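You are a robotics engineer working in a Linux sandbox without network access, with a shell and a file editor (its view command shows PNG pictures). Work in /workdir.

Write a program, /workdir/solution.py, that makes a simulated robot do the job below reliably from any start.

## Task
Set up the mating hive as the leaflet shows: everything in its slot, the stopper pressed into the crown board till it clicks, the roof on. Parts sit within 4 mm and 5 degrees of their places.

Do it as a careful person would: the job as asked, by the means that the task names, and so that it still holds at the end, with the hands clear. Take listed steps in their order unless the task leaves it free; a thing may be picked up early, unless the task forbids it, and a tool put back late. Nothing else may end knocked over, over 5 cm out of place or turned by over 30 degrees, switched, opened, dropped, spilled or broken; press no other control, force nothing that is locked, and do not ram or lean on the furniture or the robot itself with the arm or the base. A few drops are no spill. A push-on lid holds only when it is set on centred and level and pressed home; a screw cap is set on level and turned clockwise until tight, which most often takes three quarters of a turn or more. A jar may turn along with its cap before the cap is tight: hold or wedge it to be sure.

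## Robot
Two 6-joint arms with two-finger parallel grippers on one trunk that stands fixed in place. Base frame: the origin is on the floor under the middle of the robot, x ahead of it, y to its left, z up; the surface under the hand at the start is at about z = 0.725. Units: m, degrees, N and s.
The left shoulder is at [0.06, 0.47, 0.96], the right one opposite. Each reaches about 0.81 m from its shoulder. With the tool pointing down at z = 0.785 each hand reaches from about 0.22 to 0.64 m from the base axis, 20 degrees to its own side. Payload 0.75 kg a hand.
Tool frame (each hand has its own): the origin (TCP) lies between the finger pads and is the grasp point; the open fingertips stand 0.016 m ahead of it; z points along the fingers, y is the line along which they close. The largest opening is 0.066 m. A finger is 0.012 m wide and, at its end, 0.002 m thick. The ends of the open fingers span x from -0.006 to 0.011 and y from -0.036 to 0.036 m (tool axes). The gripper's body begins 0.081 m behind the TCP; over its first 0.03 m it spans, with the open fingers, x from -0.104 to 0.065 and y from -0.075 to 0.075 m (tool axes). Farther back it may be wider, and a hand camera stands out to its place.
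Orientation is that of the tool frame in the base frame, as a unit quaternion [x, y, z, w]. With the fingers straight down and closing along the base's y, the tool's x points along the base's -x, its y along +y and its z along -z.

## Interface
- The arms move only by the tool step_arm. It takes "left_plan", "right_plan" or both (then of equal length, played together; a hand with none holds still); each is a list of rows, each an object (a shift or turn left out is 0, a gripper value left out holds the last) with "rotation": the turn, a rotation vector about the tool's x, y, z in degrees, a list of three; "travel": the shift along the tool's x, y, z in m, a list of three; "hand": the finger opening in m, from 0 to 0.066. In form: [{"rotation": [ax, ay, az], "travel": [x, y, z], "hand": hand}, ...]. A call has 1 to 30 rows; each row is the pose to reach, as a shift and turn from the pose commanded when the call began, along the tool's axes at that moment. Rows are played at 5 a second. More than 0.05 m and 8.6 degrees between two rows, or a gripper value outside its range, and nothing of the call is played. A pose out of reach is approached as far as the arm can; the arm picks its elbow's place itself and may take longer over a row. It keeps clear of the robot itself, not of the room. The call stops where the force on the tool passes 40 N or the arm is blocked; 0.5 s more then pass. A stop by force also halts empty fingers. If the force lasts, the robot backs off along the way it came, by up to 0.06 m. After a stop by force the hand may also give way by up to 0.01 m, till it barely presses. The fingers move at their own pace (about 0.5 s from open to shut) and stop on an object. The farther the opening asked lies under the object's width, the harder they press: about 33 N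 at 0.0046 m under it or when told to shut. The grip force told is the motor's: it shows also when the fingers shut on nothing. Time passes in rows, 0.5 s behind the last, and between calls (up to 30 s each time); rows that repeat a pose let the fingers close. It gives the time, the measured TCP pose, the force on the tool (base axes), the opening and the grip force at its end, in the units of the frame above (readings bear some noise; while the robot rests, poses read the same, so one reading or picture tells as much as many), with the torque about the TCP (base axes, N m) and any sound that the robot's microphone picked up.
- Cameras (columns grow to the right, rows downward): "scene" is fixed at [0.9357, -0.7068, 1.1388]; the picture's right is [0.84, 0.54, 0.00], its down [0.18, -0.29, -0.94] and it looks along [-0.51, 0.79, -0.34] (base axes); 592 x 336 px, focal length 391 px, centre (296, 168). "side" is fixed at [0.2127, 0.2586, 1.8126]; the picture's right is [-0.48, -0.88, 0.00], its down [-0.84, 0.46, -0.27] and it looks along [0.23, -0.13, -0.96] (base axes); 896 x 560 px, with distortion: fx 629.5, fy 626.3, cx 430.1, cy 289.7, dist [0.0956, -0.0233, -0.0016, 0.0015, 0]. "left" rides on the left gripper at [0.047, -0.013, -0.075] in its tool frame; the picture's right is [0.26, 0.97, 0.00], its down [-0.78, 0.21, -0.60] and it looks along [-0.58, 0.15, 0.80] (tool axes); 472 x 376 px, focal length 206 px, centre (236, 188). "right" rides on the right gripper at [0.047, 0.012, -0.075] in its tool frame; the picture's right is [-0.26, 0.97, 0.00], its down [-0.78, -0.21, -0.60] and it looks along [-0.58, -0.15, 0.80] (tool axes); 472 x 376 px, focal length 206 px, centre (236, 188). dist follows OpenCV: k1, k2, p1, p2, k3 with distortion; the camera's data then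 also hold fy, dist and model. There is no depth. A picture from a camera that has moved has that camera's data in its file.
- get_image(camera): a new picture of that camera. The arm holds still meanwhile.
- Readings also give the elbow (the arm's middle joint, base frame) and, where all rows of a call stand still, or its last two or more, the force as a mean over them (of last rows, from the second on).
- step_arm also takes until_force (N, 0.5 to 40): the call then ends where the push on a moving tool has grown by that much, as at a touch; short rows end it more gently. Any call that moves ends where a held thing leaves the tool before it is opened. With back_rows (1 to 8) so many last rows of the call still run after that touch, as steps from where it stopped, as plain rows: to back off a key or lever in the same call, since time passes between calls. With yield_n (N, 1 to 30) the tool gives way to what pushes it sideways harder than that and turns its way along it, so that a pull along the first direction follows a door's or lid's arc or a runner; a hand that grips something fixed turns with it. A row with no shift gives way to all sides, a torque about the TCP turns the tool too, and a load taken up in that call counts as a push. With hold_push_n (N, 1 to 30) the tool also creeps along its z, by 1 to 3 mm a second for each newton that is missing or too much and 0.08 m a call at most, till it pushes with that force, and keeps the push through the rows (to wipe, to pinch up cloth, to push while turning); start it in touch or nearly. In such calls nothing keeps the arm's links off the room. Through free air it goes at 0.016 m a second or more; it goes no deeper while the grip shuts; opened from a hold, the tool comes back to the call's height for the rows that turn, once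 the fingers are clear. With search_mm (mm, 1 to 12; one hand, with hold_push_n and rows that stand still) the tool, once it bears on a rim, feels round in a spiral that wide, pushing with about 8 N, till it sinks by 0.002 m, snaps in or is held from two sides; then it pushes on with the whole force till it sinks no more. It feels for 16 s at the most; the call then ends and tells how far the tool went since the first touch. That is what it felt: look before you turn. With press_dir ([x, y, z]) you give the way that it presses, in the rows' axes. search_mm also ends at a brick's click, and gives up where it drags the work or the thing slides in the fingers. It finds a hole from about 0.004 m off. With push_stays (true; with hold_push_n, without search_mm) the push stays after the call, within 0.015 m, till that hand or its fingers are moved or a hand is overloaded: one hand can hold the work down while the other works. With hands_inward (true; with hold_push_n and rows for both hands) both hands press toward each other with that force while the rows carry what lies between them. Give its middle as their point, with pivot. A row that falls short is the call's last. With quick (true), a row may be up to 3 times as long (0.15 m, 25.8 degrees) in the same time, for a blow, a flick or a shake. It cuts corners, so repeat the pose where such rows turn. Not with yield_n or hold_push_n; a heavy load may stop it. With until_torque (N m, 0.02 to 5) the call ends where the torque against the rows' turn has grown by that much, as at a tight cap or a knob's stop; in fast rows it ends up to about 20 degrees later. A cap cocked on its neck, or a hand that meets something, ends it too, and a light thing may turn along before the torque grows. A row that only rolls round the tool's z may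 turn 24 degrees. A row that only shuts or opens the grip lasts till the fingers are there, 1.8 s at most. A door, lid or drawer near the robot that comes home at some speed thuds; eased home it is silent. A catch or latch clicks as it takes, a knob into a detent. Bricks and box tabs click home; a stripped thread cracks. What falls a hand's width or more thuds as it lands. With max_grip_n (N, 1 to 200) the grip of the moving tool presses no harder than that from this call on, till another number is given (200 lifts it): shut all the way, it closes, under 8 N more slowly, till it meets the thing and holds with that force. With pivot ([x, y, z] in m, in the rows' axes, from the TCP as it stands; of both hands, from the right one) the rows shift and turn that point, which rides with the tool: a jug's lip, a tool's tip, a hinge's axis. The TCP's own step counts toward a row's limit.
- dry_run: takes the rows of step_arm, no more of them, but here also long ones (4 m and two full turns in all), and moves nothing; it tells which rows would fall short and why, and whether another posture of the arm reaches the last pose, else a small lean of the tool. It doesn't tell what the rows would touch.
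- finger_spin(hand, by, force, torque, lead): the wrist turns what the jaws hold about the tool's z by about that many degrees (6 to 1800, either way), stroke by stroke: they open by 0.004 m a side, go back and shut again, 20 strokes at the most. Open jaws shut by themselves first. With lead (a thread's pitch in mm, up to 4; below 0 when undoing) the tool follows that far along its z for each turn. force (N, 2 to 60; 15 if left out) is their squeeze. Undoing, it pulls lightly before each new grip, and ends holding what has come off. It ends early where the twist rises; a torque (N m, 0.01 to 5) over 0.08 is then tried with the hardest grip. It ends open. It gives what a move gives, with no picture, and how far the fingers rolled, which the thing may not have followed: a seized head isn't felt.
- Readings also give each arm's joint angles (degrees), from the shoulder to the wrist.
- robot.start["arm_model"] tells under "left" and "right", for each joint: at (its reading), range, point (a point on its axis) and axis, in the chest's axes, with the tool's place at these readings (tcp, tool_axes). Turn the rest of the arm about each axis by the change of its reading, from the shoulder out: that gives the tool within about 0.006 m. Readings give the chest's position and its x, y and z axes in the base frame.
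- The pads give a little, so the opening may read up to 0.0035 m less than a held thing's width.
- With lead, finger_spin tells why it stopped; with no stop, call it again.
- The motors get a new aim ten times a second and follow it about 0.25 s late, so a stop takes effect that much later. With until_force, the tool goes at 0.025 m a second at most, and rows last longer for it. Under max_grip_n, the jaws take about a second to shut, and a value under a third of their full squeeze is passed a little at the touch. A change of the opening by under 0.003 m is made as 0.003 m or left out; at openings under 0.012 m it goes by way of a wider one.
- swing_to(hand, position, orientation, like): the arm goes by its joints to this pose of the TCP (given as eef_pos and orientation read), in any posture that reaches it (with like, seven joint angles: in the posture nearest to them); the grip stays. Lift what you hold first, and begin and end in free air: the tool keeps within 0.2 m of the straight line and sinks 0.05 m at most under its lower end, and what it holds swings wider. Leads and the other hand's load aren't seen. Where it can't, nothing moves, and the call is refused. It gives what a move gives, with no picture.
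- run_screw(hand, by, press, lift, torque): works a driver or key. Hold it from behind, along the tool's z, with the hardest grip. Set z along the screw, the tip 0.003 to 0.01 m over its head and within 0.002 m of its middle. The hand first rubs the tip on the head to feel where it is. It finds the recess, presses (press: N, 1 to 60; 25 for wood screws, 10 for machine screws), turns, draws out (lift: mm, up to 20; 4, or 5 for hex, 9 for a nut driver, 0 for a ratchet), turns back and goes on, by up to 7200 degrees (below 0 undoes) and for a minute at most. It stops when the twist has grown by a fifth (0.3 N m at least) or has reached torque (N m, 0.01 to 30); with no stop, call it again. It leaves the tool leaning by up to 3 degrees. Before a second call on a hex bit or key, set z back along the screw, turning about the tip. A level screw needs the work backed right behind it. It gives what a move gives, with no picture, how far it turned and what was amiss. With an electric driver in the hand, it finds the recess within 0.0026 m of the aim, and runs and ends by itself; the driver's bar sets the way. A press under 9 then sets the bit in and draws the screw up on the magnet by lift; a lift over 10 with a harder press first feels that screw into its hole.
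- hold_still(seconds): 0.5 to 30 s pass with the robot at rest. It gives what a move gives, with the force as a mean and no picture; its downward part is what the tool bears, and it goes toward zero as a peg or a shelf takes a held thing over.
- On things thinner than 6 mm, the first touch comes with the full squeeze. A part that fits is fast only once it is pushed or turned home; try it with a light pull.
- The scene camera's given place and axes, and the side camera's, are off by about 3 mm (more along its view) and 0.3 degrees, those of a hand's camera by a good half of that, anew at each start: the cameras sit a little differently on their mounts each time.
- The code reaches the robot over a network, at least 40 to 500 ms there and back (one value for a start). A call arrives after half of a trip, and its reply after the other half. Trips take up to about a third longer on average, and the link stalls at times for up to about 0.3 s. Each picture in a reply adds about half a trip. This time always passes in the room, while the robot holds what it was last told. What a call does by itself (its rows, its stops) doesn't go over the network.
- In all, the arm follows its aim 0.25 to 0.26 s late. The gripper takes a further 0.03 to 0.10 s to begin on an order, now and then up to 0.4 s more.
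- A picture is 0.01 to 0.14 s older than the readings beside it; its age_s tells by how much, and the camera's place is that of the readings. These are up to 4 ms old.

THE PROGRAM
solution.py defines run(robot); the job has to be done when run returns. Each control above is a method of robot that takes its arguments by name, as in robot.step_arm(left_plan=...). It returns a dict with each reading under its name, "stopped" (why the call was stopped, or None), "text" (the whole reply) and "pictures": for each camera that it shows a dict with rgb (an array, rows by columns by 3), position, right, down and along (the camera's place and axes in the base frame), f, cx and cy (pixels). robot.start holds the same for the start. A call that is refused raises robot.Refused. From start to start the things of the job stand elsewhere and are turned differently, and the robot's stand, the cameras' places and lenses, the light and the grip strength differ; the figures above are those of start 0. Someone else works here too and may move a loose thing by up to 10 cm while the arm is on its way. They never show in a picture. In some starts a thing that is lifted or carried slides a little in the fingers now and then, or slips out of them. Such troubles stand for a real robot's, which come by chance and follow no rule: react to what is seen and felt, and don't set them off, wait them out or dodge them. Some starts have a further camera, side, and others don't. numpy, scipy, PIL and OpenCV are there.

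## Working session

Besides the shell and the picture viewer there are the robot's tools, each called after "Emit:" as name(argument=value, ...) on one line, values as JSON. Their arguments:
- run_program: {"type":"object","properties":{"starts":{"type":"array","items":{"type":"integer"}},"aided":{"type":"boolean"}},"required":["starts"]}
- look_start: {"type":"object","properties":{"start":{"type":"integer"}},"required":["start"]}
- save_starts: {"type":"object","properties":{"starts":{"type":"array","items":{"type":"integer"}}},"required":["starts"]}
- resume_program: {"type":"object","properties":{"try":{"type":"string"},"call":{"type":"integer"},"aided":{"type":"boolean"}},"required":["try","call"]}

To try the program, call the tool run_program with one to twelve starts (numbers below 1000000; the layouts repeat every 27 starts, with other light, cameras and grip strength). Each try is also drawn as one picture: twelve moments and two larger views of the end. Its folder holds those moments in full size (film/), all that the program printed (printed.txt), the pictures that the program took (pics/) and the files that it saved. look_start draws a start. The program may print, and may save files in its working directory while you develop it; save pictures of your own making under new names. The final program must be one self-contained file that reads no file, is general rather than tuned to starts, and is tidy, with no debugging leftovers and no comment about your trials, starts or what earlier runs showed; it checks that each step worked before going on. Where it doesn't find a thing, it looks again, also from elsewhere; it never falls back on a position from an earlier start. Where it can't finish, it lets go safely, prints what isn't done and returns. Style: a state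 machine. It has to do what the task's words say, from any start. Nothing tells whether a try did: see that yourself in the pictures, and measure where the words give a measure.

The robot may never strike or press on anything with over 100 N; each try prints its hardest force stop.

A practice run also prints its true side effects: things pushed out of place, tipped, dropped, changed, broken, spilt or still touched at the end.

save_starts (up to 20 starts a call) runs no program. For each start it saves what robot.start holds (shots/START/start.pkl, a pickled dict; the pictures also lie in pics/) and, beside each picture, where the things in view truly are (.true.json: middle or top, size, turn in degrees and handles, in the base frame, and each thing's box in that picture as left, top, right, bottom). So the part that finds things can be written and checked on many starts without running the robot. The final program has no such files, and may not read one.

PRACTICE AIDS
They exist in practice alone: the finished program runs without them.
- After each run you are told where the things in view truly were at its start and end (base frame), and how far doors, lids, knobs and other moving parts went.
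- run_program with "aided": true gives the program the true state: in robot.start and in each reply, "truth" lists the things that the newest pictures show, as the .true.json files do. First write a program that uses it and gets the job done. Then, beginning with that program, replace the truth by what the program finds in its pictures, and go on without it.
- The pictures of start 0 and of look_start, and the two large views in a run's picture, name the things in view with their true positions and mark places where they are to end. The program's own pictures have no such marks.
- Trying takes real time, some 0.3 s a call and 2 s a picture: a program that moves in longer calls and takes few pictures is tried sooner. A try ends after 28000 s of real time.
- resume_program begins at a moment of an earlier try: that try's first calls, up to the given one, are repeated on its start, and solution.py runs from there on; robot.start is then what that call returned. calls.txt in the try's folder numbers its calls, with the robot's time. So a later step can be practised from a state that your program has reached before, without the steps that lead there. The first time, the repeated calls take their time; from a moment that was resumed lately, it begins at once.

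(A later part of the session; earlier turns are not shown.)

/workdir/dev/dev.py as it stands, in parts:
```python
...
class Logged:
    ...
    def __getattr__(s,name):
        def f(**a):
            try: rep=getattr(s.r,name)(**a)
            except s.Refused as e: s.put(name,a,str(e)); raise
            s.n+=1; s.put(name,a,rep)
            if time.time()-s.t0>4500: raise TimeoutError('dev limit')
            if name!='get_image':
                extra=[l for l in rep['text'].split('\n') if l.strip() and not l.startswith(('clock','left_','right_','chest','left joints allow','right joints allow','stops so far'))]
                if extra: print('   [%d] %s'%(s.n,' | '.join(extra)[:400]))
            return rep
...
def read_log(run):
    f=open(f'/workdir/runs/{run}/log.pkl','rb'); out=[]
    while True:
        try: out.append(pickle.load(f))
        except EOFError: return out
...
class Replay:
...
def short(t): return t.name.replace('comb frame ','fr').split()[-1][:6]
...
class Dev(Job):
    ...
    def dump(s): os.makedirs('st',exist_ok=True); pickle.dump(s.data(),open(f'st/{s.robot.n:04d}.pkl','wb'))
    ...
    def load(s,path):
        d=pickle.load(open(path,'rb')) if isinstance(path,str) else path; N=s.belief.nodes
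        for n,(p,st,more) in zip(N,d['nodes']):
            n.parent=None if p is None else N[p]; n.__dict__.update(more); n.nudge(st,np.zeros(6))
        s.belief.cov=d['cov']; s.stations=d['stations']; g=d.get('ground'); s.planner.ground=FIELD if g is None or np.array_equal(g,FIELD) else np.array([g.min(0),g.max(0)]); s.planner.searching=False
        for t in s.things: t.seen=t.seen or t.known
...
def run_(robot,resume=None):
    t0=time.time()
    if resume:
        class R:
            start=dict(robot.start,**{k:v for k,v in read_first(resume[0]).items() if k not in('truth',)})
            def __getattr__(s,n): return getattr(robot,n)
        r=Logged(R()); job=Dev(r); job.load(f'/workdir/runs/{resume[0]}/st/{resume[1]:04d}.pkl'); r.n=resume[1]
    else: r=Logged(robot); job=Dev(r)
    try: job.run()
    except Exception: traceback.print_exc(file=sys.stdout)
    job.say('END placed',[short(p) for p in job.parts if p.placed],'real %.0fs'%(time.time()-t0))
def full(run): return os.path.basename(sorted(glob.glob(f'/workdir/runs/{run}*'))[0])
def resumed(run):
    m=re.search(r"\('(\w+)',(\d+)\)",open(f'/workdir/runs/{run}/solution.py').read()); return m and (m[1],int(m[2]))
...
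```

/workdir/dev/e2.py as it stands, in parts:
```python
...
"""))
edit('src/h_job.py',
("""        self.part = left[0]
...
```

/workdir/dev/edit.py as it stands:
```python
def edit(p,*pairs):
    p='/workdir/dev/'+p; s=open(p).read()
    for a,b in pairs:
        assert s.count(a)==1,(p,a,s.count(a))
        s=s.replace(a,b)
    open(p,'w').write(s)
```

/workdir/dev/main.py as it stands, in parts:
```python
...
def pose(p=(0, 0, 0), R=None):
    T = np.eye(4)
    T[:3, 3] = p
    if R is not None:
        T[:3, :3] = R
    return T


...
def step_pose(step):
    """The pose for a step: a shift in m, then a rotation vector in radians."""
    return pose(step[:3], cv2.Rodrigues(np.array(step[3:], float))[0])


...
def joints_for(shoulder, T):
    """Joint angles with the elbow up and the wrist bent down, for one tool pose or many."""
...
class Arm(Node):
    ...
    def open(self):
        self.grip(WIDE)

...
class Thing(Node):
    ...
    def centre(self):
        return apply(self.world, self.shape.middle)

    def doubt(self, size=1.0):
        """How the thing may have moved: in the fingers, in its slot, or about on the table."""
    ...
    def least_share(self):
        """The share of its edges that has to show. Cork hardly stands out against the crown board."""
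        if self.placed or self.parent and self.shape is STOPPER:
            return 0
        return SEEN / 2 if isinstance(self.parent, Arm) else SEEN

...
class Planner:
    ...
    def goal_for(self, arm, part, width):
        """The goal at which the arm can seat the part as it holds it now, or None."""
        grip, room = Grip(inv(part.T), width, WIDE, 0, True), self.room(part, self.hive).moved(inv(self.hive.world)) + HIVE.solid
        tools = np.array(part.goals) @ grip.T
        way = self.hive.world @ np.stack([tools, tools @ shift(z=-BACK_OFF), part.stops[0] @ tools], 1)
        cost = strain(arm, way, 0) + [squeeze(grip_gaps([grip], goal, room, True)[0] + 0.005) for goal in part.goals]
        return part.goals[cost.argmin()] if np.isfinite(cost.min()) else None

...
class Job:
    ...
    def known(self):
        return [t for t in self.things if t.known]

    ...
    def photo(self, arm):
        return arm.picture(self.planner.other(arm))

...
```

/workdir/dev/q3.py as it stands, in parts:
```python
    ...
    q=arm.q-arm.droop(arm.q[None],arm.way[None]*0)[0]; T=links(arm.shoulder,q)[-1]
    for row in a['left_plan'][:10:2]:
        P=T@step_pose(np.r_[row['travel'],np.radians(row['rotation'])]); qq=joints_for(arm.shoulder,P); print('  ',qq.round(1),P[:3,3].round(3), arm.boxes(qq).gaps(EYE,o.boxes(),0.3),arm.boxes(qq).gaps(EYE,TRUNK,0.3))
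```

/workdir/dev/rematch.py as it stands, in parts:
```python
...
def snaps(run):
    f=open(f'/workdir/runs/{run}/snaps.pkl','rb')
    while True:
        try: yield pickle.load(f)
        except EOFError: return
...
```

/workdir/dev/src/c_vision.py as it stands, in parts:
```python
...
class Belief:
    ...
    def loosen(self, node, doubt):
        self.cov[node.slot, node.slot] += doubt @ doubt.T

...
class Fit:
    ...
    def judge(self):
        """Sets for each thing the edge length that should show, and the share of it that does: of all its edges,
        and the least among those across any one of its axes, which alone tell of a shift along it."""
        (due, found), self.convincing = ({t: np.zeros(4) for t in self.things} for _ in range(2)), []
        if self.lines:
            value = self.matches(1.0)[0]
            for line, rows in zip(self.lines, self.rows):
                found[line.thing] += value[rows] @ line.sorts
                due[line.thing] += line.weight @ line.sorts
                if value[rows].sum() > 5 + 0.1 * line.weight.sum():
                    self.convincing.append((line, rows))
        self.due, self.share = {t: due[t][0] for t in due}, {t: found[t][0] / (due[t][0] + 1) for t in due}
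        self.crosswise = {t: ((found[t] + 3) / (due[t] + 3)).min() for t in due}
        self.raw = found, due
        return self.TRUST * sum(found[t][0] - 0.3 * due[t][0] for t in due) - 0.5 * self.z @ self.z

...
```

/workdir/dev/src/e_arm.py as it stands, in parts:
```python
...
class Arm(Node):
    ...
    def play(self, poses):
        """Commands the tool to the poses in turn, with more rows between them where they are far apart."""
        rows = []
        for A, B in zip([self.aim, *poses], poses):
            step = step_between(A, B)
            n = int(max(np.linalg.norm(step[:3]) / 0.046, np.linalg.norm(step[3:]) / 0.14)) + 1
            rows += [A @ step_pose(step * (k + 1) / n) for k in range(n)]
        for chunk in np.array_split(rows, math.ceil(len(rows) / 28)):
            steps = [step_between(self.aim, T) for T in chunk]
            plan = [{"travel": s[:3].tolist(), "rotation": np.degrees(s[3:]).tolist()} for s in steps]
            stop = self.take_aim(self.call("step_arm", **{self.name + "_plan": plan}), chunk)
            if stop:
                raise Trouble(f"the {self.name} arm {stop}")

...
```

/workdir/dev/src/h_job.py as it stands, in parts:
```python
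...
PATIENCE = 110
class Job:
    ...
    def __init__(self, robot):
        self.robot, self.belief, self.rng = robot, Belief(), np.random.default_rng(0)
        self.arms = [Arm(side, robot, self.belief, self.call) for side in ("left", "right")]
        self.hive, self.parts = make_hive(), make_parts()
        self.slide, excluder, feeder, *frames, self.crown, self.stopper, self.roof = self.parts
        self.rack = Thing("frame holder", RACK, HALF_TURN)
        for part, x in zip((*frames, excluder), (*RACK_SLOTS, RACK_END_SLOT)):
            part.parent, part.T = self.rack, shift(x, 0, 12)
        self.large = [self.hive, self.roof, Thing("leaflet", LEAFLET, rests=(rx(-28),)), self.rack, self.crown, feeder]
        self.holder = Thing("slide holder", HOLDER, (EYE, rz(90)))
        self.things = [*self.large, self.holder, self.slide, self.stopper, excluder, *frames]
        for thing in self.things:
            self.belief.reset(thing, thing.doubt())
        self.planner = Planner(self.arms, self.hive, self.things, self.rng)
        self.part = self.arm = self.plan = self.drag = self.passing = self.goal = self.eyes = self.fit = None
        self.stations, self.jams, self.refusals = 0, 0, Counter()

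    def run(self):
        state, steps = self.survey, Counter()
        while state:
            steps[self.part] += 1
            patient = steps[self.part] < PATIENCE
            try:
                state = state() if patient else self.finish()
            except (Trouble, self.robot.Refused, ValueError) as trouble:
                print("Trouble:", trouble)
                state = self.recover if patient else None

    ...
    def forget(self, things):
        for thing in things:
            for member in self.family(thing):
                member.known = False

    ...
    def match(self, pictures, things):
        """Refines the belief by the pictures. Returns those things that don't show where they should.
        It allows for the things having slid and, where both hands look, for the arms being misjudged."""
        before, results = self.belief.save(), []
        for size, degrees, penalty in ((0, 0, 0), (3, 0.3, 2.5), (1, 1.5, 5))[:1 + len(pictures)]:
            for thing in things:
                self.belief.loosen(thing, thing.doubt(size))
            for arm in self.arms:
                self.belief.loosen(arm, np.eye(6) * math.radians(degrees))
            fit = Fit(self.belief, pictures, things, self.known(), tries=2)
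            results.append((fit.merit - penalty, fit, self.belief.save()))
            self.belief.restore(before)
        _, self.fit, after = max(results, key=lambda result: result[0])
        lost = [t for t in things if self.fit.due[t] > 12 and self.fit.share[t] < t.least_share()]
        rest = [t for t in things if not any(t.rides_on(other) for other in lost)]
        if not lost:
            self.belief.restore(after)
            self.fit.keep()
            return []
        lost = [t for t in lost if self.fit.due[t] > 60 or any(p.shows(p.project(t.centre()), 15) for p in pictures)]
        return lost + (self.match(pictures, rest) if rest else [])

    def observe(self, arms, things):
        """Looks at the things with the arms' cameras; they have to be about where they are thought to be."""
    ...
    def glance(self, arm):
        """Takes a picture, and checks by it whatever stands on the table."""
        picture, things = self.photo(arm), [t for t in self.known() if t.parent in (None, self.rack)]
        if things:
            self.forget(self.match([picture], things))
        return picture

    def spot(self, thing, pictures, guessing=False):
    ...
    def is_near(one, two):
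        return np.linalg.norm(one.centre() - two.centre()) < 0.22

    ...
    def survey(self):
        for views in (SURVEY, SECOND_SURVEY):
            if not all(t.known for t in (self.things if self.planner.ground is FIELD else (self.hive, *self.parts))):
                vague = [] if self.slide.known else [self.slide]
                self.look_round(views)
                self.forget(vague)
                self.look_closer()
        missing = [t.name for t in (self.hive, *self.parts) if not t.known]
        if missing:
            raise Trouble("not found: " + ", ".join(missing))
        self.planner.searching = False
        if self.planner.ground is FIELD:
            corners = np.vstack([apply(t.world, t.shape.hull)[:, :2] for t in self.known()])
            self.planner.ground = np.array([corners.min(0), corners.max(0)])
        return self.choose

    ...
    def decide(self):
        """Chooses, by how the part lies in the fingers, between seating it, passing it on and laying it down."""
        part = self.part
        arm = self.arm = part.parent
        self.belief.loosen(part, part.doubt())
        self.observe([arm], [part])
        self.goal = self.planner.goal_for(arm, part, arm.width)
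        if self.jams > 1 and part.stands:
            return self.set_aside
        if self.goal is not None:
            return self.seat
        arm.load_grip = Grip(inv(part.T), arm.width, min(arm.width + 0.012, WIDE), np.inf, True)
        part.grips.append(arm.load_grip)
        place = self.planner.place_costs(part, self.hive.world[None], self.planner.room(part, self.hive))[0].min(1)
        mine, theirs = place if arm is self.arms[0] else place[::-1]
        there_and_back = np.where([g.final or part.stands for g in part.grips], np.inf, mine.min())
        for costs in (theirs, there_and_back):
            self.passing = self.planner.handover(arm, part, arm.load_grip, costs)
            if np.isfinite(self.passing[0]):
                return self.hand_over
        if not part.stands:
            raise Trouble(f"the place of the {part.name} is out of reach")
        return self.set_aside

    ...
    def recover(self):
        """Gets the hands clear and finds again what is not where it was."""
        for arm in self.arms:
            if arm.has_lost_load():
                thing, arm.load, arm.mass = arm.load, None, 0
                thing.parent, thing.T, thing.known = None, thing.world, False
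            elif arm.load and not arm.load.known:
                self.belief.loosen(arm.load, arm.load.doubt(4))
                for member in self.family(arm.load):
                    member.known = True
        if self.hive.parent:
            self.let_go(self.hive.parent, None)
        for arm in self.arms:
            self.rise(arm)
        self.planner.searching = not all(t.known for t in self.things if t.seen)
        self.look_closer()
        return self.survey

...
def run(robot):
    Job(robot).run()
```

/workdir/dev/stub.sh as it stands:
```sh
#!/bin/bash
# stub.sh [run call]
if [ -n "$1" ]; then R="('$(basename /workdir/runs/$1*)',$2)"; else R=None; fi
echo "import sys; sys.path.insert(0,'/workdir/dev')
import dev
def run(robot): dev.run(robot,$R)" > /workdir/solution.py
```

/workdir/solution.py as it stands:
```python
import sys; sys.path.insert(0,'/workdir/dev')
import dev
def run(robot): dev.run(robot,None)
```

```bash
cd /workdir/dev; cat > cross2.py <<'E'
from rematch import *
def go(name):
    r=Replay(name); calls=[x for x in r.L[1:] if not isinstance(x[2],str)]
    job=Dev(r); job.snap=lambda *a:None
    for S in snaps(name):
        if len(S['pics'])!=2 or S['n']>700 or S['part'] is None: continue
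        job.load(S); things=[job.things[k] for k in S['things']]
        if job.things[S['part']] not in (job.crown,job.roof): continue
        pics=[]
        for n in S['pics']:
            _,a,rep=calls[n-1]; r.n=n; r.truth=rep.get('truth') or r.truth; arm=job.arms[a['camera']=='right']
            arm.call=lambda *x,**k:rep; pics.append(job.photo(arm))
        f=Fit(job.belief,pics,things,job.known(),tries=2)
        for t in f.things:
            if f.due[t]>12:
                c=[u for u in r.truth or () if t.name.startswith(u['name'])]
                e=min([np.linalg.norm(u['centre']-t.centre()) for u in c] or [-1])
                fo,du=f.raw[0][t],f.raw[1][t]; k=((fo+3)/(du+3)).argmin()
                print(name,S['n'],short(t),len(things),'%.2f %.0f %.3f %.1f %.1f %.0f'%(f.share[t],f.due[t],f.crosswise[t],fo[k],du[k],e*1000),flush=True)
for a in sys.argv[1:]: go(full(a))
E
R=($(ls ../runs | grep -E '^06[34]_')); (timeout 400 python cross2.py ${R[@]:0:12} > /tmp/d1.txt 2>&1 &) ; timeout 400 python cross2.py ${R[@]:12:12} > /tmp/d2.txt 2>&1; sleep 5; cat /tmp/d1.txt /tmp/d2.txt | wc -l; cat /tmp/d1.txt /tmp/d2.txt | sort -k7 -n | head -24
```

```text
414
064_start3027 477 roof 2 0.35 289 0.047 1.6 94.0 52
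064_start3027 480 roof 2 0.34 255 0.061 2.9 92.4 45
063_start3020 522 hive 2 0.11 83 0.083 2.4 62.2 3
063_start3013 531 hive 2 0.14 224 0.121 20.3 188.8 6
063_start3020 511 hive 2 0.19 110 0.149 9.6 81.0 2
063_start3013 626 hive 2 0.25 204 0.211 24.5 127.2 2
063_start3015 439 board 2 0.38 180 0.234 12.7 64.0 4
063_start3013 541 board 2 0.24 341 0.240 75.2 323.6 6
063_start3013 639 hive 2 0.35 121 0.260 19.9 85.1 2
063_start3015 423 board 2 0.50 227 0.264 14.3 62.8 3
063_start3020 533 hive 2 0.28 180 0.269 38.3 150.3 4
063_start3013 633 hive 2 0.36 123 0.272 21.5 87.2 1
064_start3025 569 roof 2 0.31 367 0.277 70.6 262.5 2
063_start3013 654 hive 2 0.39 113 0.286 19.9 77.0 2
063_start3015 504 hive 2 0.29 170 0.291 39.8 144.3 3
064_start3033 613 hive 2 0.35 143 0.300 26.9 96.6 2
063_start3013 647 hive 2 0.40 113 0.302 21.1 76.9 2
064_start3028 497 hive 2 0.30 154 0.305 35.7 124.0 5
063_start3016 496 hive 2 0.37 165 0.312 38.0 128.4 7
064_start3023 480 board 2 0.49 303 0.322 23.3 78.6 4
063_start3020 444 hive 2 0.49 278 0.323 34.3 112.5 2
063_start3017 500 hive 2 0.36 154 0.326 32.1 104.6 1
064_start3028 419 hive 2 0.42 260 0.329 38.2 122.3 4
063_start3020 546 hive 2 0.38 84 0.334 15.8 53.4 4
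```

```bash
cd /workdir/dev; python - <<'E'
from edit import edit
edit('src/c_vision.py',("        self.raw = found, due\n",""))
edit('src/h_job.py',
("""        lost = [t for t in things if self.fit.due[t] > 12 and self.fit.share[t] < t.least_share()]
""","""        lost = [t for t in things if self.fit.due[t] > 12 and min(self.fit.share[t], 2 * self.fit.crosswise[t]) < t.least_share()]
"""),
('''        """Takes a picture, and checks by it whatever stands on the table."""
''','''        """Takes a picture, and checks by it whatever stands on the table. A lid that has fallen may hide what was below it."""
'''),
("""        if things:
            self.forget(self.match([picture], things))
        return picture
""","""        fallen = [lid for lid in (self.crown, self.roof) if lid.tumbles and not lid.known]
        if things:
            self.forget(t for t in self.match([picture], things) if not any(self.is_near(lid, t) for lid in fallen))
        return picture
"""),
("""        self.belief.loosen(part, part.doubt())
        self.observe([arm], [part])
        self.goal = self.planner.goal_for(arm, part, arm.width)
        if self.jams > 1 and part.stands:
            return self.set_aside
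        if self.goal""","""        if self.jams > 1 and part.stands:
            return self.set_aside
        self.belief.loosen(part, part.doubt())
        self.observe([arm], [part])
        self.goal = self.planner.goal_for(arm, part, arm.width)
        if self.goal"""),
("""            elif arm.load and not arm.load.known:
""","""            elif arm.load and not arm.load.known:
                self.jams += 1
"""))
edit('dev.py',("""    try: job.run()
    except Exception: traceback""","""    if resume and not all(t.known for t in job.parts):
        def first(): del job.survey; return job.recover
        job.survey=first
    try: job.run()
    except Exception: traceback"""))
from rematch import *
for S in snaps('064_start3027'):
    if S['n']==486: pickle.dump(S,open('/workdir/runs/064_start3027/st/0486.pkl','wb')); break
E
./build.sh; ls ../runs/064_start3027/st | head -14; ./stub.sh 064_start3027 486; grep -h -B3 "not where it was: queen" ../runs/06[2-4]*/log.txt | cut -c1-200 | head -30
```

```text
0028.pkl
0047.pkl
0101.pkl
0148.pkl
0204.pkl
0254.pkl
0299.pkl
0341.pkl
0386.pkl
0421.pkl
0459.pkl
0486.pkl
 158   380s    lower True [0.8 0.1 0.9] miss 1.0 F [0.4, 0.7, 4.5]
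 160   380s match lr exclud 0.12/56 hive 0.36/406 | off [0.3 0.6 0.8] [ 0.1 -0.1 -0.1]  0.7s exclud[-0. -3.  1.] y-0 t0/0 hive[-0. -3.  0.] y-0 t0/0
 168   392s match lr hive 0.42/727 | off [0.3 0.8 0.6] [ 0.2 -0.1 -0.1] LOST ['queen excluder'] 1.6s exclud[-0. -4.  1.] y-0 t0/0 hive[-0. -3.  0.] y-0 t0/0
Trouble: not where it was: queen excluder
```

```bash
cd /workdir/dev; cat > cross3.py <<'E'
from rematch import *
def go(name):
    r=Replay(name); calls=[x for x in r.L[1:] if not isinstance(x[2],str)]
    job=Dev(r); job.snap=lambda *a:None
    for S in snaps(name):
        if S['n']>260 or S['part'] is None: continue
        job.load(S); things=[job.things[k] for k in S['things']]
        if not any(t.parent is not None and t is job.things[S['part']] for t in things): continue
        pics=[]
        for n in S['pics']:
            _,a,rep=calls[n-1]; r.n=n; r.truth=rep.get('truth') or r.truth; arm=job.arms[a['camera']=='right']
            arm.call=lambda *x,**k:rep; pics.append(job.photo(arm))
        f=Fit(job.belief,pics,things,job.known(),tries=2)
        for t in f.things:
            if f.due[t]>12 and t.parent is not None:
                print(name,S['n'],short(t),t.parent.name.split()[-1],'%.2f %.0f %.3f'%(f.share[t],f.due[t],f.crosswise[t]),flush=True)
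for a in sys.argv[1:]: go(full(a))
E
R=($(ls ../runs | grep -E '^06[34]_')); (timeout 300 python cross3.py ${R[@]:0:12} > /tmp/e1.txt 2>&1 &) ; timeout 300 python cross3.py ${R[@]:12:12} > /tmp/e2.txt 2>&1; sleep 3; cat /tmp/e1.txt /tmp/e2.txt | wc -l; cat /tmp/e1.txt /tmp/e2.txt | sort -k7 -n | head -14
```

```text
986
063_start3023 185 exclud right 0.26 82 0.128
063_start3021 230 fr1 right 0.38 339 0.144
063_start3013 160 exclud left 0.12 56 0.171
063_start3014 237 fr1 left 0.21 98 0.196
063_start3013 75 slide left 0.23 132 0.197
063_start3013 232 feeder left 0.28 249 0.198
063_start3013 65 slide right 0.23 187 0.200
064_start3027 247 fr1 right 0.33 174 0.208
063_start3018 234 fr1 right 0.19 126 0.209
063_start3013 168 exclud hive 0.20 130 0.220
064_start3026 121 exclud left 0.35 130 0.225
064_start3030 124 slide hive 0.26 151 0.234
064_start3027 242 fr1 right 0.35 206 0.242
063_start3016 226 fr1 right 0.23 100 0.247
```

Emit:
resume_program(try="064_start3027", call=486, aided=true)

```text
start 3027: the program ran to its end; ended at 1036 s after 39 calls; force stops 0; side effects: none; picture: runs/065_start3027/film.png
truly, at the start (base frame, m): mating hive middle [0.402, 0.096, 0.784], turned -3.0 degrees; fondant feeder middle [0.363, -0.045, 0.773], turned -100.0 degrees; comb frame middle [0.497, -0.077, 0.781], turned -76.0 degrees; comb frame middle [0.507, -0.119, 0.781], turned -76.0 degrees; comb frame middle [0.518, -0.162, 0.781], turned -76.0 degrees; comb frame middle [0.529, -0.205, 0.781], turned -76.0 degrees; queen excluder middle [0.538, -0.243, 0.786], turned -76.0 degrees; entrance slide middle [0.326, -0.215, 0.755], turned 87.0 degrees; crown board middle [0.541, 0.426, 0.736], turned -120.0 degrees; hive roof middle [0.333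, 0.417, 0.758], turned -89.0 degrees; stopper middle [0.559, -0.34, 0.736], turned -19.0 degrees; slide holder middle [0.337, -0.243, 0.741], turned 11.0 degrees; frame holder middle [0.517, -0.158, 0.738], turned -76.0 degrees
truly, at the end (base frame, m): mating hive middle [0.363, 0.089, 0.784], turned -27.0 degrees; fondant feeder middle [0.439, 0.062, 0.785], turned -27.0 degrees; comb frame middle [0.356, 0.106, 0.793], turned -27.0 degrees; comb frame middle [0.387, 0.089, 0.793], turned -27.0 degrees; comb frame middle [0.325, 0.121, 0.793], turned -27.0 degrees; comb frame middle [0.293, 0.136, 0.793], turned -27.0 degrees; queen excluder middle [0.409, 0.078, 0.786], turned -27.0 degrees; entrance slide middle [0.298, 0.046, 0.765], turned -27.0 degrees; crown board middle [0.367, 0.098, 0.848], turned -27.0 degrees; hive roof middle [0.368, 0.098, 0.862], turned 153.0 degrees; stopper middle [0.367, 0.098, 0.848], turned -71.0 degrees; slide holder middle [0.337, -0.243, 0.741], turned 11.0 degrees
The hive is set up x1 |  525  1036s END placed ['slide', 'exclud', 'feeder', 'fr1', 'fr2', 'fr3', 'fr4', 'board', 'stoppe', 'roof'] real 46s
```

```bash
cd /workdir/dev; python - <<'E'
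from edit import edit
edit('src/h_job.py',
("self.stations, self.jams, self.refusals = 0, 0, Counter()","self.stations, self.jams, self.refusals, self.steps = 0, 0, Counter(), Counter()"),
("""        state, steps = self.survey, Counter()
        while state:
            steps[self.part] += 1
            patient = steps[self.part] < PATIENCE
""","""        state = self.survey
        while state:
            self.steps[self.part] += 1
            patient = self.steps[self.part] < PATIENCE
"""),
("""        if missing:
            raise""","""        if missing:
            self.steps[self.part] += PATIENCE // 4
            raise"""))
from dev import *
L=[x for x in read_log('064_start3034') if not isinstance(x[2],str)]
for n in (221,223,224):
    name,a,rep=L[n]
    print(n,name,{k:(len(v) if isinstance(v,list) else v) for k,v in a.items()})
    print(rep['text'][:900])
    if 'left_plan' in a:
        for r in a['left_plan'][:10]: print(np.round(r['travel'],3),np.round(r['rotation'],1))
E
./build.sh; ./stub.sh 064_start3027 459; cat src/e_arm.py
```

```text
221 step_arm {'left_plan': 6}
clock: 613.0
left_eef_pos: [0.3161, -0.1429, 0.8518]
left_orientation: [0.68, 0.696, -0.145, 0.18]
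left_ft_force: [1.0, -2.0, -6.3]
left_moment: [-0.09, -0.02, 0.02]
left_width: 0.0077
left_grasp_force: 32.5
left_joint angles: [64.9, 56.1, 0.0, 43.0, 9.7, 55.8, -27.6]
left_elbow: [0.1801, 0.2137, 1.0778]
right_eef_pos: [0.3423, -0.3958, 1.0905]
right_orientation: [-0.082, 0.996, -0.013, 0.04]
right_ft_force: [1.6, 0.6, 0.1]
right_moment: [0.05, -0.02, -0.02]
right_width: 0.0656
right_grasp_force: 0.0
right_joint angles: [16.3, -15.3, 0.0, 100.6, -2.3, 90.6, 6.8]
right_elbow: [0.039, -0.4759, 1.2651]
left joints allow a turn about the tool's z of: [140.0, -200.0]
chest position: [0.0001, 0.0001, 0.96]
chest axes: [[1.0, 0.0, 0.0], [0.0, 1.0, 0.0], [0.0, 0.0, 1.0]]
[0. 0. 0.] [-0.1  0.3 -0.1]
[-0.    0.   -0.01] [-0.2  0.1 -0.2]
[-0.01  0.   -0.01] [-0.3 -0.  -0.3]
[-0.01  0.01 -0.02] [-0.3 -0.1 -0.4]
[-0.01  0.01 -0.02] [-0.3 -0.2 -0.4]
[-0.01  0.01 -0.02] [-0.3 -0.2 -0.4]
223 step_arm {'left_plan': 15}
clock: 615.6
left_eef_pos: [0.3085, -0.1224, 0.8337]
left_orientation: [0.683, 0.706, -0.126, 0.135]
left_ft_force: [-3.0, 5.4, -2.7]
left_moment: [-0.03, -0.05, -0.02]
left_width: 0.0077
left_grasp_force: 33.1
left_joint angles: [64.8, 55.5, 0.0, 46.2, 9.2, 58.9, -26.8]
left_elbow: [0.1799, 0.216, 1.0811]
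right_eef_pos: [0.3423, -0.3959, 1.0906]
right_orientation: [-0.082, 0.996, -0.013, 0.04]
right_ft_force: [-0.8, -1.5, 0.0]
right_moment: [0.01, -0.01, -0.02]
right_width: 0.0656
right_grasp_force: 0.0
right_joint angles: [16.3, -15.3, 0.0, 100.6, -2.3, 90.6, 6.8]
right_elbow: [0.039, -0.4759, 1.2651]
left joints allow a turn about the tool's z of: [140.0, -200.0]
chest position: [0.0001, 0.0001, 0.96]
chest axes: [[1.0, 0.0, 0.0], [0.0, 1.0, 0.0], [0.0, 0.0, 1.0]]
stops so far: 1, the hardest at 40 N
stopped in row 7 (left hand): the force on the tool passed its limit at 40 N (the rea
[ 0. -0.  0.] [ 0.2  0.7 -0. ]
[-0.   -0.   -0.01] [ 0.2  0.7 -0. ]
[-0.   -0.   -0.02] [ 0.2  0.7 -0.1]
[-0.01 -0.   -0.03] [ 0.2  0.7 -0.1]
[-0.01 -0.   -0.05] [ 0.2  0.7 -0.1]
[-0.01 -0.   -0.06] [ 0.2  0.7 -0.2]
[-0.01 -0.   -0.07] [ 0.2  0.8 -0.2]
[-0.02 -0.01 -0.09] [ 0.2  0.8 -0.3]
[-0.02 -0.01 -0.1 ] [ 0.2  0.8 -0.3]
[-0.02 -0.01 -0.12] [ 0.1  0.9 -0.3]
224 step_arm {'left_plan': 6}
clock: 617.5
left_eef_pos: [0.3092, -0.1228, 0.8471]
left_orientation: [0.684, 0.707, -0.124, 0.133]
left_ft_force: [1.1, -2.6, -7.2]
left_moment: [-0.13, 0.0, 0.04]
left_width: 0.0077
left_grasp_force: 32.8
left_joint angles: [64.8, 55.2, 0.0, 44.2, 8.9, 61.3, -26.3]
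left_elbow: [0.1789, 0.2161, 1.083]
right_eef_pos: [0.3423, -0.3958, 1.0906]
right_orientation: [-0.082, 0.996, -0.013, 0.04]
right_ft_force: [0.5, -0.8, -1.1]
right_moment: [0.0, 0.02, 0.01]
right_width: 0.0656
right_grasp_force: 0.0
right_joint angles: [16.3, -15.3, 0.0, 100.6, -2.3, 90.6, 6.8]
right_elbow: [0.039, -0.4759, 1.2651]
left joints allow a turn about the tool's z of: [150.0, -200.0]
chest position: [0.0001, 0.0001, 0.96]
chest axes: [[1.0, 0.0, 0.0], [0.0, 1.0, 0.0], [0.0, 0.0, 1.0]]
stops so far: 1, the hardest at 40 N
[-0.01  0.   -0.01] [-0.7 -1.5  0. ]
[-0.01  0.   -0.02] [-0.8 -1.5 -0. ]
[-0.01  0.   -0.03] [-0.8 -1.5 -0.1]
[-0.02  0.   -0.03] [-0.8 -1.5 -0.1]
[-0.02  0.   -0.03] [-0.8 -1.5 -0.1]
[-0.02  0.   -0.03] [-0.8 -1.5 -0.1]


# ------------------------------------------------------------------ the arms

class Trouble(Exception):
    """A step did not work out."""


# Degrees by which each joint rests off its command: by weight (SAG) and, against its last
# motion, by friction (DRAG). Columns: constant, then per metre of lever of elbow, wrist, hand.
SAG = np.array([(0, 0, 0, 0), (0.164, 1.54, -0.06, 1.535), (-0.103, 0, 0.51, 1.2),
                (0, 0, 0, 6.04), (0.047, 0, 0, 1.77), (0, 0, 0, 0)])
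DRAG = np.array([(0.15, 0, 0, 0), (0.052, 0.39, 0.06, 1.285), (0.27, 0, 0.07, 0.425),
                 (0.13, 0, 0, 0), (0.153, 0, 0, 0.43), (0.13, 0, 0, 0)])
HAND_MASS = 0.5
WIDE = 0.066
TIP = shift(3.5, 0, 16)
FINGERTIPS = np.array([(0, 0.03, 0.01), (0, -0.03, 0.01), (0, 0, -0.02)])


def paced(path):
    """The rows after the first, with more between them where the arm is stretched: there, speed reads as a great force."""
    rows = []
    for a, b in zip(path, path[1:]):
        ease = np.clip((min(a[2], b[2]) - 11) / 48, 0.2, 1) ** 1.5
        n = int(np.abs((b - a)[1:3] / (4.5, 6.5)).max() / ease) + 1
        rows += [a + (b - a) * (k + 1) / n for k in range(n)]
    return rows


class Sight(Node):
    """A hand's camera as it stood at given joint readings."""

    def __init__(self, arm):
        self.arm, self.read, self.basis_of, self.cached = arm, arm.read, (None, None), None

    @property
    def world(self):
        arm = self.arm
        if self.basis_of[0] is not arm.error or self.basis_of[1] is not arm.camera.T:
            self.basis_of = arm.error, arm.camera.T
            self.cached = links(arm.shoulder, self.read + arm.error)[-1] @ arm.camera.T
        return self.cached

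    def sway(self, size):
        arm, M = self.arm, np.zeros((6, size))
        M[:, arm.slot] = adjoint(inv(arm.camera.T)) @ jacobian(arm.shoulder, self.read + arm.error)
        M[:, arm.camera.slot] = np.eye(6)
        return M


class Arm(Node):
    """An arm's tool frame. Its uncertain quantities are the errors of the joint readings."""

    def __init__(self, side, robot, belief, call):
        super().__init__(side)
        self.belief, self.call, self.refusal = belief, call, robot.Refused
        self.mirror = 1 if side == "left" else -1
        self.signs = np.array([-self.mirror, 1, 1, -self.mirror, 1, -self.mirror])
        self.shoulder = np.array([0.06, 0.47 * self.mirror, 0.96])
        self.home = np.array([-15.0 * self.mirror, -15, 100, 0, 90, 0])
        self.error, self.read, self.way, self.bias = np.zeros(6), None, np.ones(6), np.zeros((2, 6))
        self.load, self.load_grip, self.mass, self.held_width, self.opening = None, None, 0, 0, WIDE
        belief.reset(self, np.diag(np.radians([1.2, 1.2, 1.2, 3, 2.2, 3])))
        self.sense(robot.start)
        self.aim, self.aim_is_exact = self.T, False
        self.camera = Node(side + " camera", inv(self.T) @ camera_pose(robot.start["pictures"][side]), self)
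        belief.reset(self.camera, spread(1.3, 1.3, 2.5, 0.2, 0.2, 0.2))

    @property
    def q(self):
        return self.read + self.error

    def state(self):
        return self.error

    def nudge(self, state, step):
        self.error = state + np.degrees(step)
        self.T = links(self.shoulder, self.q)[-1]

    def basis(self):
        return jacobian(self.shoulder, self.q)

    def sense(self, reply):
        """Takes the readings in; the tool's pose refines the rounded joint angles."""
        q = np.delete(reply[self.name + "_joint angles"], 2) * self.signs
        told = pose(reply[self.name + "_eef_pos"], Rotation.from_quat(reply[self.name + "_orientation"]).as_matrix())
        weight = 1 / np.array([5e-5] * 3 + [6e-4] * 3)
        A = np.vstack([jacobian(self.shoulder, q) * weight[:, None], np.eye(6) / 5e-4])
        off = np.r_[step_between(links(self.shoulder, q)[-1], told) * weight, np.zeros(6)]
        q = q + np.degrees(np.linalg.lstsq(A, off, rcond=None)[0])
        if self.read is not None:
            moved = np.abs(q - self.read)
            self.belief.loosen(self, np.diag(np.radians(0.013 * np.sqrt(moved + moved.mean()))))
        self.read, self.width = q, reply[self.name + "_width"]
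        self.nudge(self.error, np.zeros(6))

    def hand(self):
        """The boxes of the gripper and of what it holds, in the tool frame."""
        boxes = gripper(self.width)
        return boxes + self.load.shape.solid.moved(self.load.T) if self.load else boxes

    def boxes(self, q=None):
        frames = links(self.shoulder, self.q if q is None else q)
        return gripper(self.width).moved(frames[6]) + FOREARM_BOX.moved(frames[2]) + UPPER_ARM_BOX.moved(frames[1])

    def droop(self, path, ways, push=0):
        """How far the joints will rest off their commands along a path, the fingertips pushing down with so many N."""
        frames = links(self.shoulder, path)
        origins, axes = frames[:, :6, :3, 3], (frames[:, :6, :3, :3] @ JOINT_AXES[:, :, None])[..., 0]

        def lever(frame, point):
            return (np.cross(apply(frames[:, frame], [point]) - origins, (0, 0, -1)) * axes).sum(2)

        hand = lever(6, (0, 0, -0.1)) - push / (9.81 * HAND_MASS) * lever(6, TIP[:3, 3])
        if self.load:
            hand += self.mass / HAND_MASS * lever(6, apply(self.load.T, self.load.shape.middle))
        levers = np.stack([lever(2, (0, 0, 0)), lever(4, (0, 0, 0)), hand], 2)
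        drag = DRAG[:, 0] + np.abs((levers * DRAG[:, 1:]).sum(2))
        return SAG[:, 0] + (levers * SAG[:, 1:]).sum(2) - ways * drag + np.where(ways > 0, *self.bias)

    def follow(self, path, learn=0.0, push=0):
        """Plays joint angles, one set a row, making up for sag and friction."""
        path, ways, turning = paced([self.q, *path]), [], self.q
        for q in path:
            onward = (q - turning) * self.way
            self.way = np.where(onward < -0.02, -self.way, self.way)
            turning = np.where((onward > 0) | (onward < -0.02), q, turning)
            ways.append(self.way)
        path, ways = np.vstack([self.q, path, path[-1]]), np.array([ways[0], *ways, ways[-1]])
        self.play(links(self.shoulder, path - self.error - self.droop(path, ways, push))[:, -1])
        if self.miss(links(self.shoulder, path[-1])[-1]) > 0.04:
            self.lose_aim()
            raise Trouble(f"the {self.name} arm did not get there")
        miss = np.clip(self.q - path[-1], -1.5, 1.5)
        change = learn * miss * np.minimum(0.5 + np.abs(miss), 1) * np.where([self.way > 0, self.way < 0], 1, 0.5)
        self.bias = np.clip(self.bias + change, -2.5, 2.5)

    def play(self, poses):
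        """Commands the tool to the poses in turn, with more rows between them where they are far apart."""
        rows = []
        for A, B in zip([self.aim, *poses], poses):
            step = step_between(A, B)
            n = int(max(np.linalg.norm(step[:3]) / 0.046, np.linalg.norm(step[3:]) / 0.14)) + 1
            rows += [A @ step_pose(step * (k + 1) / n) for k in range(n)]
        for chunk in np.array_split(rows, math.ceil(len(rows) / 28)):
            steps = [step_between(self.aim, T) for T in chunk]
            plan = [{"travel": s[:3].tolist(), "rotation": np.degrees(s[3:]).tolist()} for s in steps]
            stop = self.take_aim(self.call("step_arm", **{self.name + "_plan": plan}), chunk)
            if stop:
                raise Trouble(f"the {self.name} arm {stop}")

    def take_aim(self, reply, rows):
        """Keeps track of the commanded pose after a call with these rows. Tells why it ended early, if it did."""
        short = re.search(r"out of reach.*?row (\d+)", reply["text"])
        self.aim = rows[min(int(short[1]), len(rows)) - 1 if short else -1]
        self.aim_is_exact &= not short
        if reply["stopped"]:
            self.lose_aim()
            return f"was stopped ({reply['stopped']})"
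        return "fell short" if np.linalg.norm((self.aim - rows[-1])[:3, 3]) > 0.008 else None

    def bear_down(self, T, push):
        """With the tool held up near a pose, makes the fingertips push straight down."""
        q = joints_for(self.shoulder, T[None])
        goal = links(self.shoulder, q - self.error - self.droop(q, 0 * q, push))[0, -1]
        self.play(self.aim @ step_poses(np.outer((0.3, 0.6, 0.85, 1, 1, 1), step_between(self.aim, goal))))

    def lose_aim(self):
        """After a stop the commanded pose can only be guessed."""
        self.aim_is_exact = False
        self.aim = links(self.shoulder, self.read - self.droop(self.q[None], 0 * self.way[None])[0])[-1]

    def travel(self, chain):
        """Goes by straight lines in joint space through free air."""
        if not self.aim_is_exact:
            q = self.read - self.droop(self.q[None], 0 * self.way[None])[0]
            T = links(self.shoulder, q)[-1]
            with suppress(self.refusal):
                reply = self.call("swing_to", hand=self.name, position=T[:3, 3].tolist(), like=np.insert(q * self.signs, 2, 0).tolist(),
                                  orientation=Rotation.from_matrix(T[:3, :3]).as_quat().tolist())
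                self.aim_is_exact = True
                self.take_aim(reply, [T])
        path = []
        for a, b in zip(chain, chain[1:]):
            n = int(np.abs((b - a) / (3.5, 3.5, 5, 7, 6, 9)).max()) + 3
            path += list(a + (b - a) * (1 - np.cos(np.linspace(0.6, math.pi, n)))[:, None] / 2)
        self.follow(np.array(path), learn=0.3)

    def glide(self, goal, pace=0.012, learn=0.5, push=0):
        """Moves the tool along a straight line, easing off at the end."""
        step = step_between(self.T, goal)
        n = int(max(np.linalg.norm(step[:3]) / pace, np.linalg.norm(step[3:]) / 0.08) + 2.5)
        share = 1 - (1 - np.arange(1, n + 1) / n) ** 1.7
        poses = self.T @ step_poses(step * share[:, None])
        if leeway(self.shoulder, poses).min() < min(-2, leeway(self.shoulder, self.T) - 1):
            raise Trouble(f"the {self.name} arm cannot reach there")
        self.follow(joints_for(self.shoulder, poses), learn, push)

    def miss(self, goal, points=FINGERTIPS):
        """How far the worst of some points on the tool is off its goal; height counts little."""
        return np.linalg.norm((apply(self.T, points) - apply(goal, points)) * (1, 1, 0.35), axis=1).max()

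    def settle(self, goal, within=0.8 * MM, points=FINGERTIPS):
        for _ in range(4):
            if self.miss(goal, points) > within:
                self.glide(goal)

    def grip(self, opening):
        if abs(opening - self.opening) > MM:
            self.opening = opening
            self.take_aim(self.call("step_arm", **{self.name + "_plan": [{"hand": float(opening)}] * 3}), [self.aim])

    def open(self):
        self.grip(WIDE)

    def hold(self, thing, grip):
        self.load, self.load_grip, self.mass, self.held_width = thing, grip, thing.mass, self.width

    def has_lost_load(self):
        return self.load is not None and self.width < 0.4 * self.held_width

    def picture(self, other):
        picture = Picture(self.call("get_image", camera=self.name)["pictures"][self.name], Sight(self))
        picture.cover(apply(self.T, finger_hulls(self.width)), 3)
        picture.cover(apply(other.T, finger_hulls(other.width)), 3)
        picture.cover(other.boxes().corners()[-6:], 2)
        return picture
```

Emit:
resume_program(try="064_start3027", call=459, aided=true)

```text
start 3027: the program ran to its end; ended at 1013 s after 51 calls; force stops 0; side effects: none; picture: runs/066_start3027/film.png
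truly, at the start (base frame, m): mating hive middle [0.402, 0.096, 0.784], turned -3.0 degrees; fondant feeder middle [0.363, -0.045, 0.773], turned -100.0 degrees; comb frame middle [0.497, -0.077, 0.781], turned -76.0 degrees; comb frame middle [0.507, -0.119, 0.781], turned -76.0 degrees; comb frame middle [0.518, -0.162, 0.781], turned -76.0 degrees; comb frame middle [0.529, -0.205, 0.781], turned -76.0 degrees; queen excluder middle [0.538, -0.243, 0.786], turned -76.0 degrees; entrance slide middle [0.326, -0.215, 0.755], turned 87.0 degrees; crown board middle [0.541, 0.426, 0.736], turned -120.0 degrees; hive roof middle [0.333, 0.417, 0.758], turned -89.0 degrees; stopper middle [0.559, -0.34, 0.736], turned -19.0 degrees; slide holder middle [0.337, -0.243, 0.741], turned 11.0 degrees; frame holder middle [0.517, -0.158, 0.738], turned -76.0 degrees
truly, at the end (base frame, m): mating hive middle [0.363, 0.089, 0.784], turned -27.0 degrees; fondant feeder middle [0.439, 0.062, 0.785], turned -27.0 degrees; comb frame middle [0.356, 0.106, 0.793], turned -27.0 degrees; comb frame middle [0.387, 0.089, 0.793], turned -27.0 degrees; comb frame middle [0.325, 0.121, 0.793], turned -27.0 degrees; comb frame middle [0.293, 0.136, 0.793], turned -27.0 degrees; queen excluder middle [0.409, 0.078, 0.786], turned -27.0 degrees; entrance slide middle [0.298, 0.046, 0.765], turned -27.0 degrees; crown board middle [0.367, 0.098, 0.848], turned -27.0 degrees; hive roof middle [0.368, 0.098, 0.862], turned 153.0 degrees; stopper middle [0.367, 0.098, 0.848], turned -71.0 degrees; slide holder middle [0.337, -0.243, 0.741], turned 11.0 degrees
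Trouble: not where it was: hive roof x1; The hive is set up x1 |  510  1013s END placed ['slide', 'exclud', 'feeder', 'fr1', 'fr2', 'fr3', 'fr4', 'board', 'stoppe', 'roof'] real 55s
```

```bash
cd /workdir/dev; grep -l "force on the tool passed" ../runs/0[56]*/log.txt | wc -l; cat > fs.py <<'E'
from dev import *
import glob
for f in sorted(glob.glob('/workdir/runs/0[56]*/log.txt')):
    t=open(f).read(); ns=re.findall(r'\[(\d+)\] stopped in row (\d+) \((\w+) hand\): the force',t)
    run=f.split('/')[-2]
    if not ns or not os.path.exists(f[:-3]+'pkl') or resumed(run): continue
    L=[x for x in read_log(run) if not isinstance(x[2],str)]
    for n,row,side in ns:
        n=int(n); name,a,rep=L[n]
        if name!='step_arm': print(run,n,name); continue
        k=n-1
        while L[k][0]=='get_image': k-=1
        pr=L[k][2]; T=pose(pr[side+'_eef_pos'],Rotation.from_quat(pr[side+'_orientation']).as_matrix())
        sh=np.array([.06,.47 if side=='left' else -.47,.96])
        P=np.array([T@step_pose(np.r_[r.get('travel',[0]*3),np.radians(r.get('rotation',[0]*3))]) for r in a[side+'_plan']])
        q=joints_for(sh,P); row=int(row); d=np.diff(q,axis=0)[max(row-4,0):row]
        print(run,n,side,'row',row,'/',len(P),'pos',P[row-1][:3,3],'q',q[row-1].round(0),'dq',d.mean(0).round(1) if len(d) else None,'mm/row',np.linalg.norm(np.diff(P[:,:3,3],axis=0),axis=1)[max(row-4,0):row].mean().round(3))
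E
timeout 500 python fs.py
```

```text
9
052_start1006 587 right row 6 / 6 pos [0.4  0.01 0.85] q [58. 52. 47. -9. 76. 71.] dq [-0.  0.  0.  0.  0. -0.] mm/row 0.0
054_start1025 798 left row 6 / 9 pos [0.49 0.26 0.79] q [-26.  38.  86.  -1.  58. -74.] dq [-0.   0.3  0.1  0.  -0.2 -0. ] mm/row 0.003
057_start1036 261 left row 6 / 15 pos [ 0.29 -0.12  0.93] q [-65.  46.  47. -13.  64.  34.] dq [ 0.  -1.7  0.5  0.1  1.1 -0.3] mm/row 0.014
057_start1038 190 left row 7 / 19 pos [ 0.38 -0.1   0.92] q [-55.  54.  35. -21.  71.  49.] dq [ 0.  -1.   0.3  0.1  0.7 -0.2] mm/row 0.009
060_start1001 813 left row 1 / 4 pos [0.3  0.05 0.88] q [-60.  28.  85.   1.  63. -77.] dq [ 0.1  0.3  0.2  0.  -0.   0.1] mm/row 0.004
060_start1001 843 left row 5 / 6 pos [0.3  0.05 0.86] q [-60.  29.  86.   1.  61. -77.] dq [ 0.   0.2  0.1  0.  -0.2 -0. ] mm/row 0.002
060_start1001 889 left row 5 / 6 pos [0.31 0.05 0.87] q [-58.  29.  86.  -3.  61. -76.] dq [ 0.   0.2  0.1 -0.  -0.2 -0. ] mm/row 0.002
060_start1001 924 left row 6 / 6 pos [0.3  0.05 0.84] q [-60.  32.  86.  -0.  60. -76.] dq [ 0.   0.2  0.  -0.  -0.1  0. ] mm/row 0.001
060_start1001 959 left row 4 / 4 pos [0.3  0.05 0.87] q [-60.  29.  85.   1.  63. -77.] dq [ 0.1  0.   0.2  0.   0.  -0.1] mm/row 0.002
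060_start1004 1407 left row 5 / 5 pos [0.39 0.11 0.87] q [-44.  37.  72. -10.  77.  31.] dq [ 0.   0.1  0.1  0.  -0.1  0. ] mm/row 0.001
060_start1004 1454 left row 5 / 5 pos [0.38 0.1  0.86] q [-44.  40.  70. -13.  80.  32.] dq [ 0.   0.1  0.2 -0.  -0.3  0. ] mm/row 0.002
060_start1004 1536 left row 5 / 5 pos [0.39 0.1  0.86] q [-42.  52.  48. -15. 102.  30.] dq [ 0.   0.1  0.2  0.2 -0.3  0. ] mm/row 0.002
060_start1043 406 left row 26 / 26 pos [0.58 0.39 0.83] q [-9. 37. 81. -2. 54. 17.] dq [ 0.1  0.8  1.2  0.  -2.   0. ] mm/row 0.013
061_start1043 461 right row 7 / 7 pos [ 0.34 -0.44  0.81] q [ 15.  10. 133. -18.  41. 141.] dq [-0.   0.1  0.  -0.  -0.2  0.1] mm/row 0.001
064_start3034 223 left row 7 / 15 pos [ 0.31 -0.12  0.92] q [-65.  47.  47.  -9.  62.  26.] dq [ 0.  -1.7  0.6  0.1  1.1 -0.2] mm/row 0.014
```

```bash
cd /workdir/dev; sed -i 's/s.t0>4500/s.t0>2600/' dev.py; ./stub.sh; cp main.py main_v067.py; python lint.py | grep -v unused
```

```text
long lines 0 lines 2480
```

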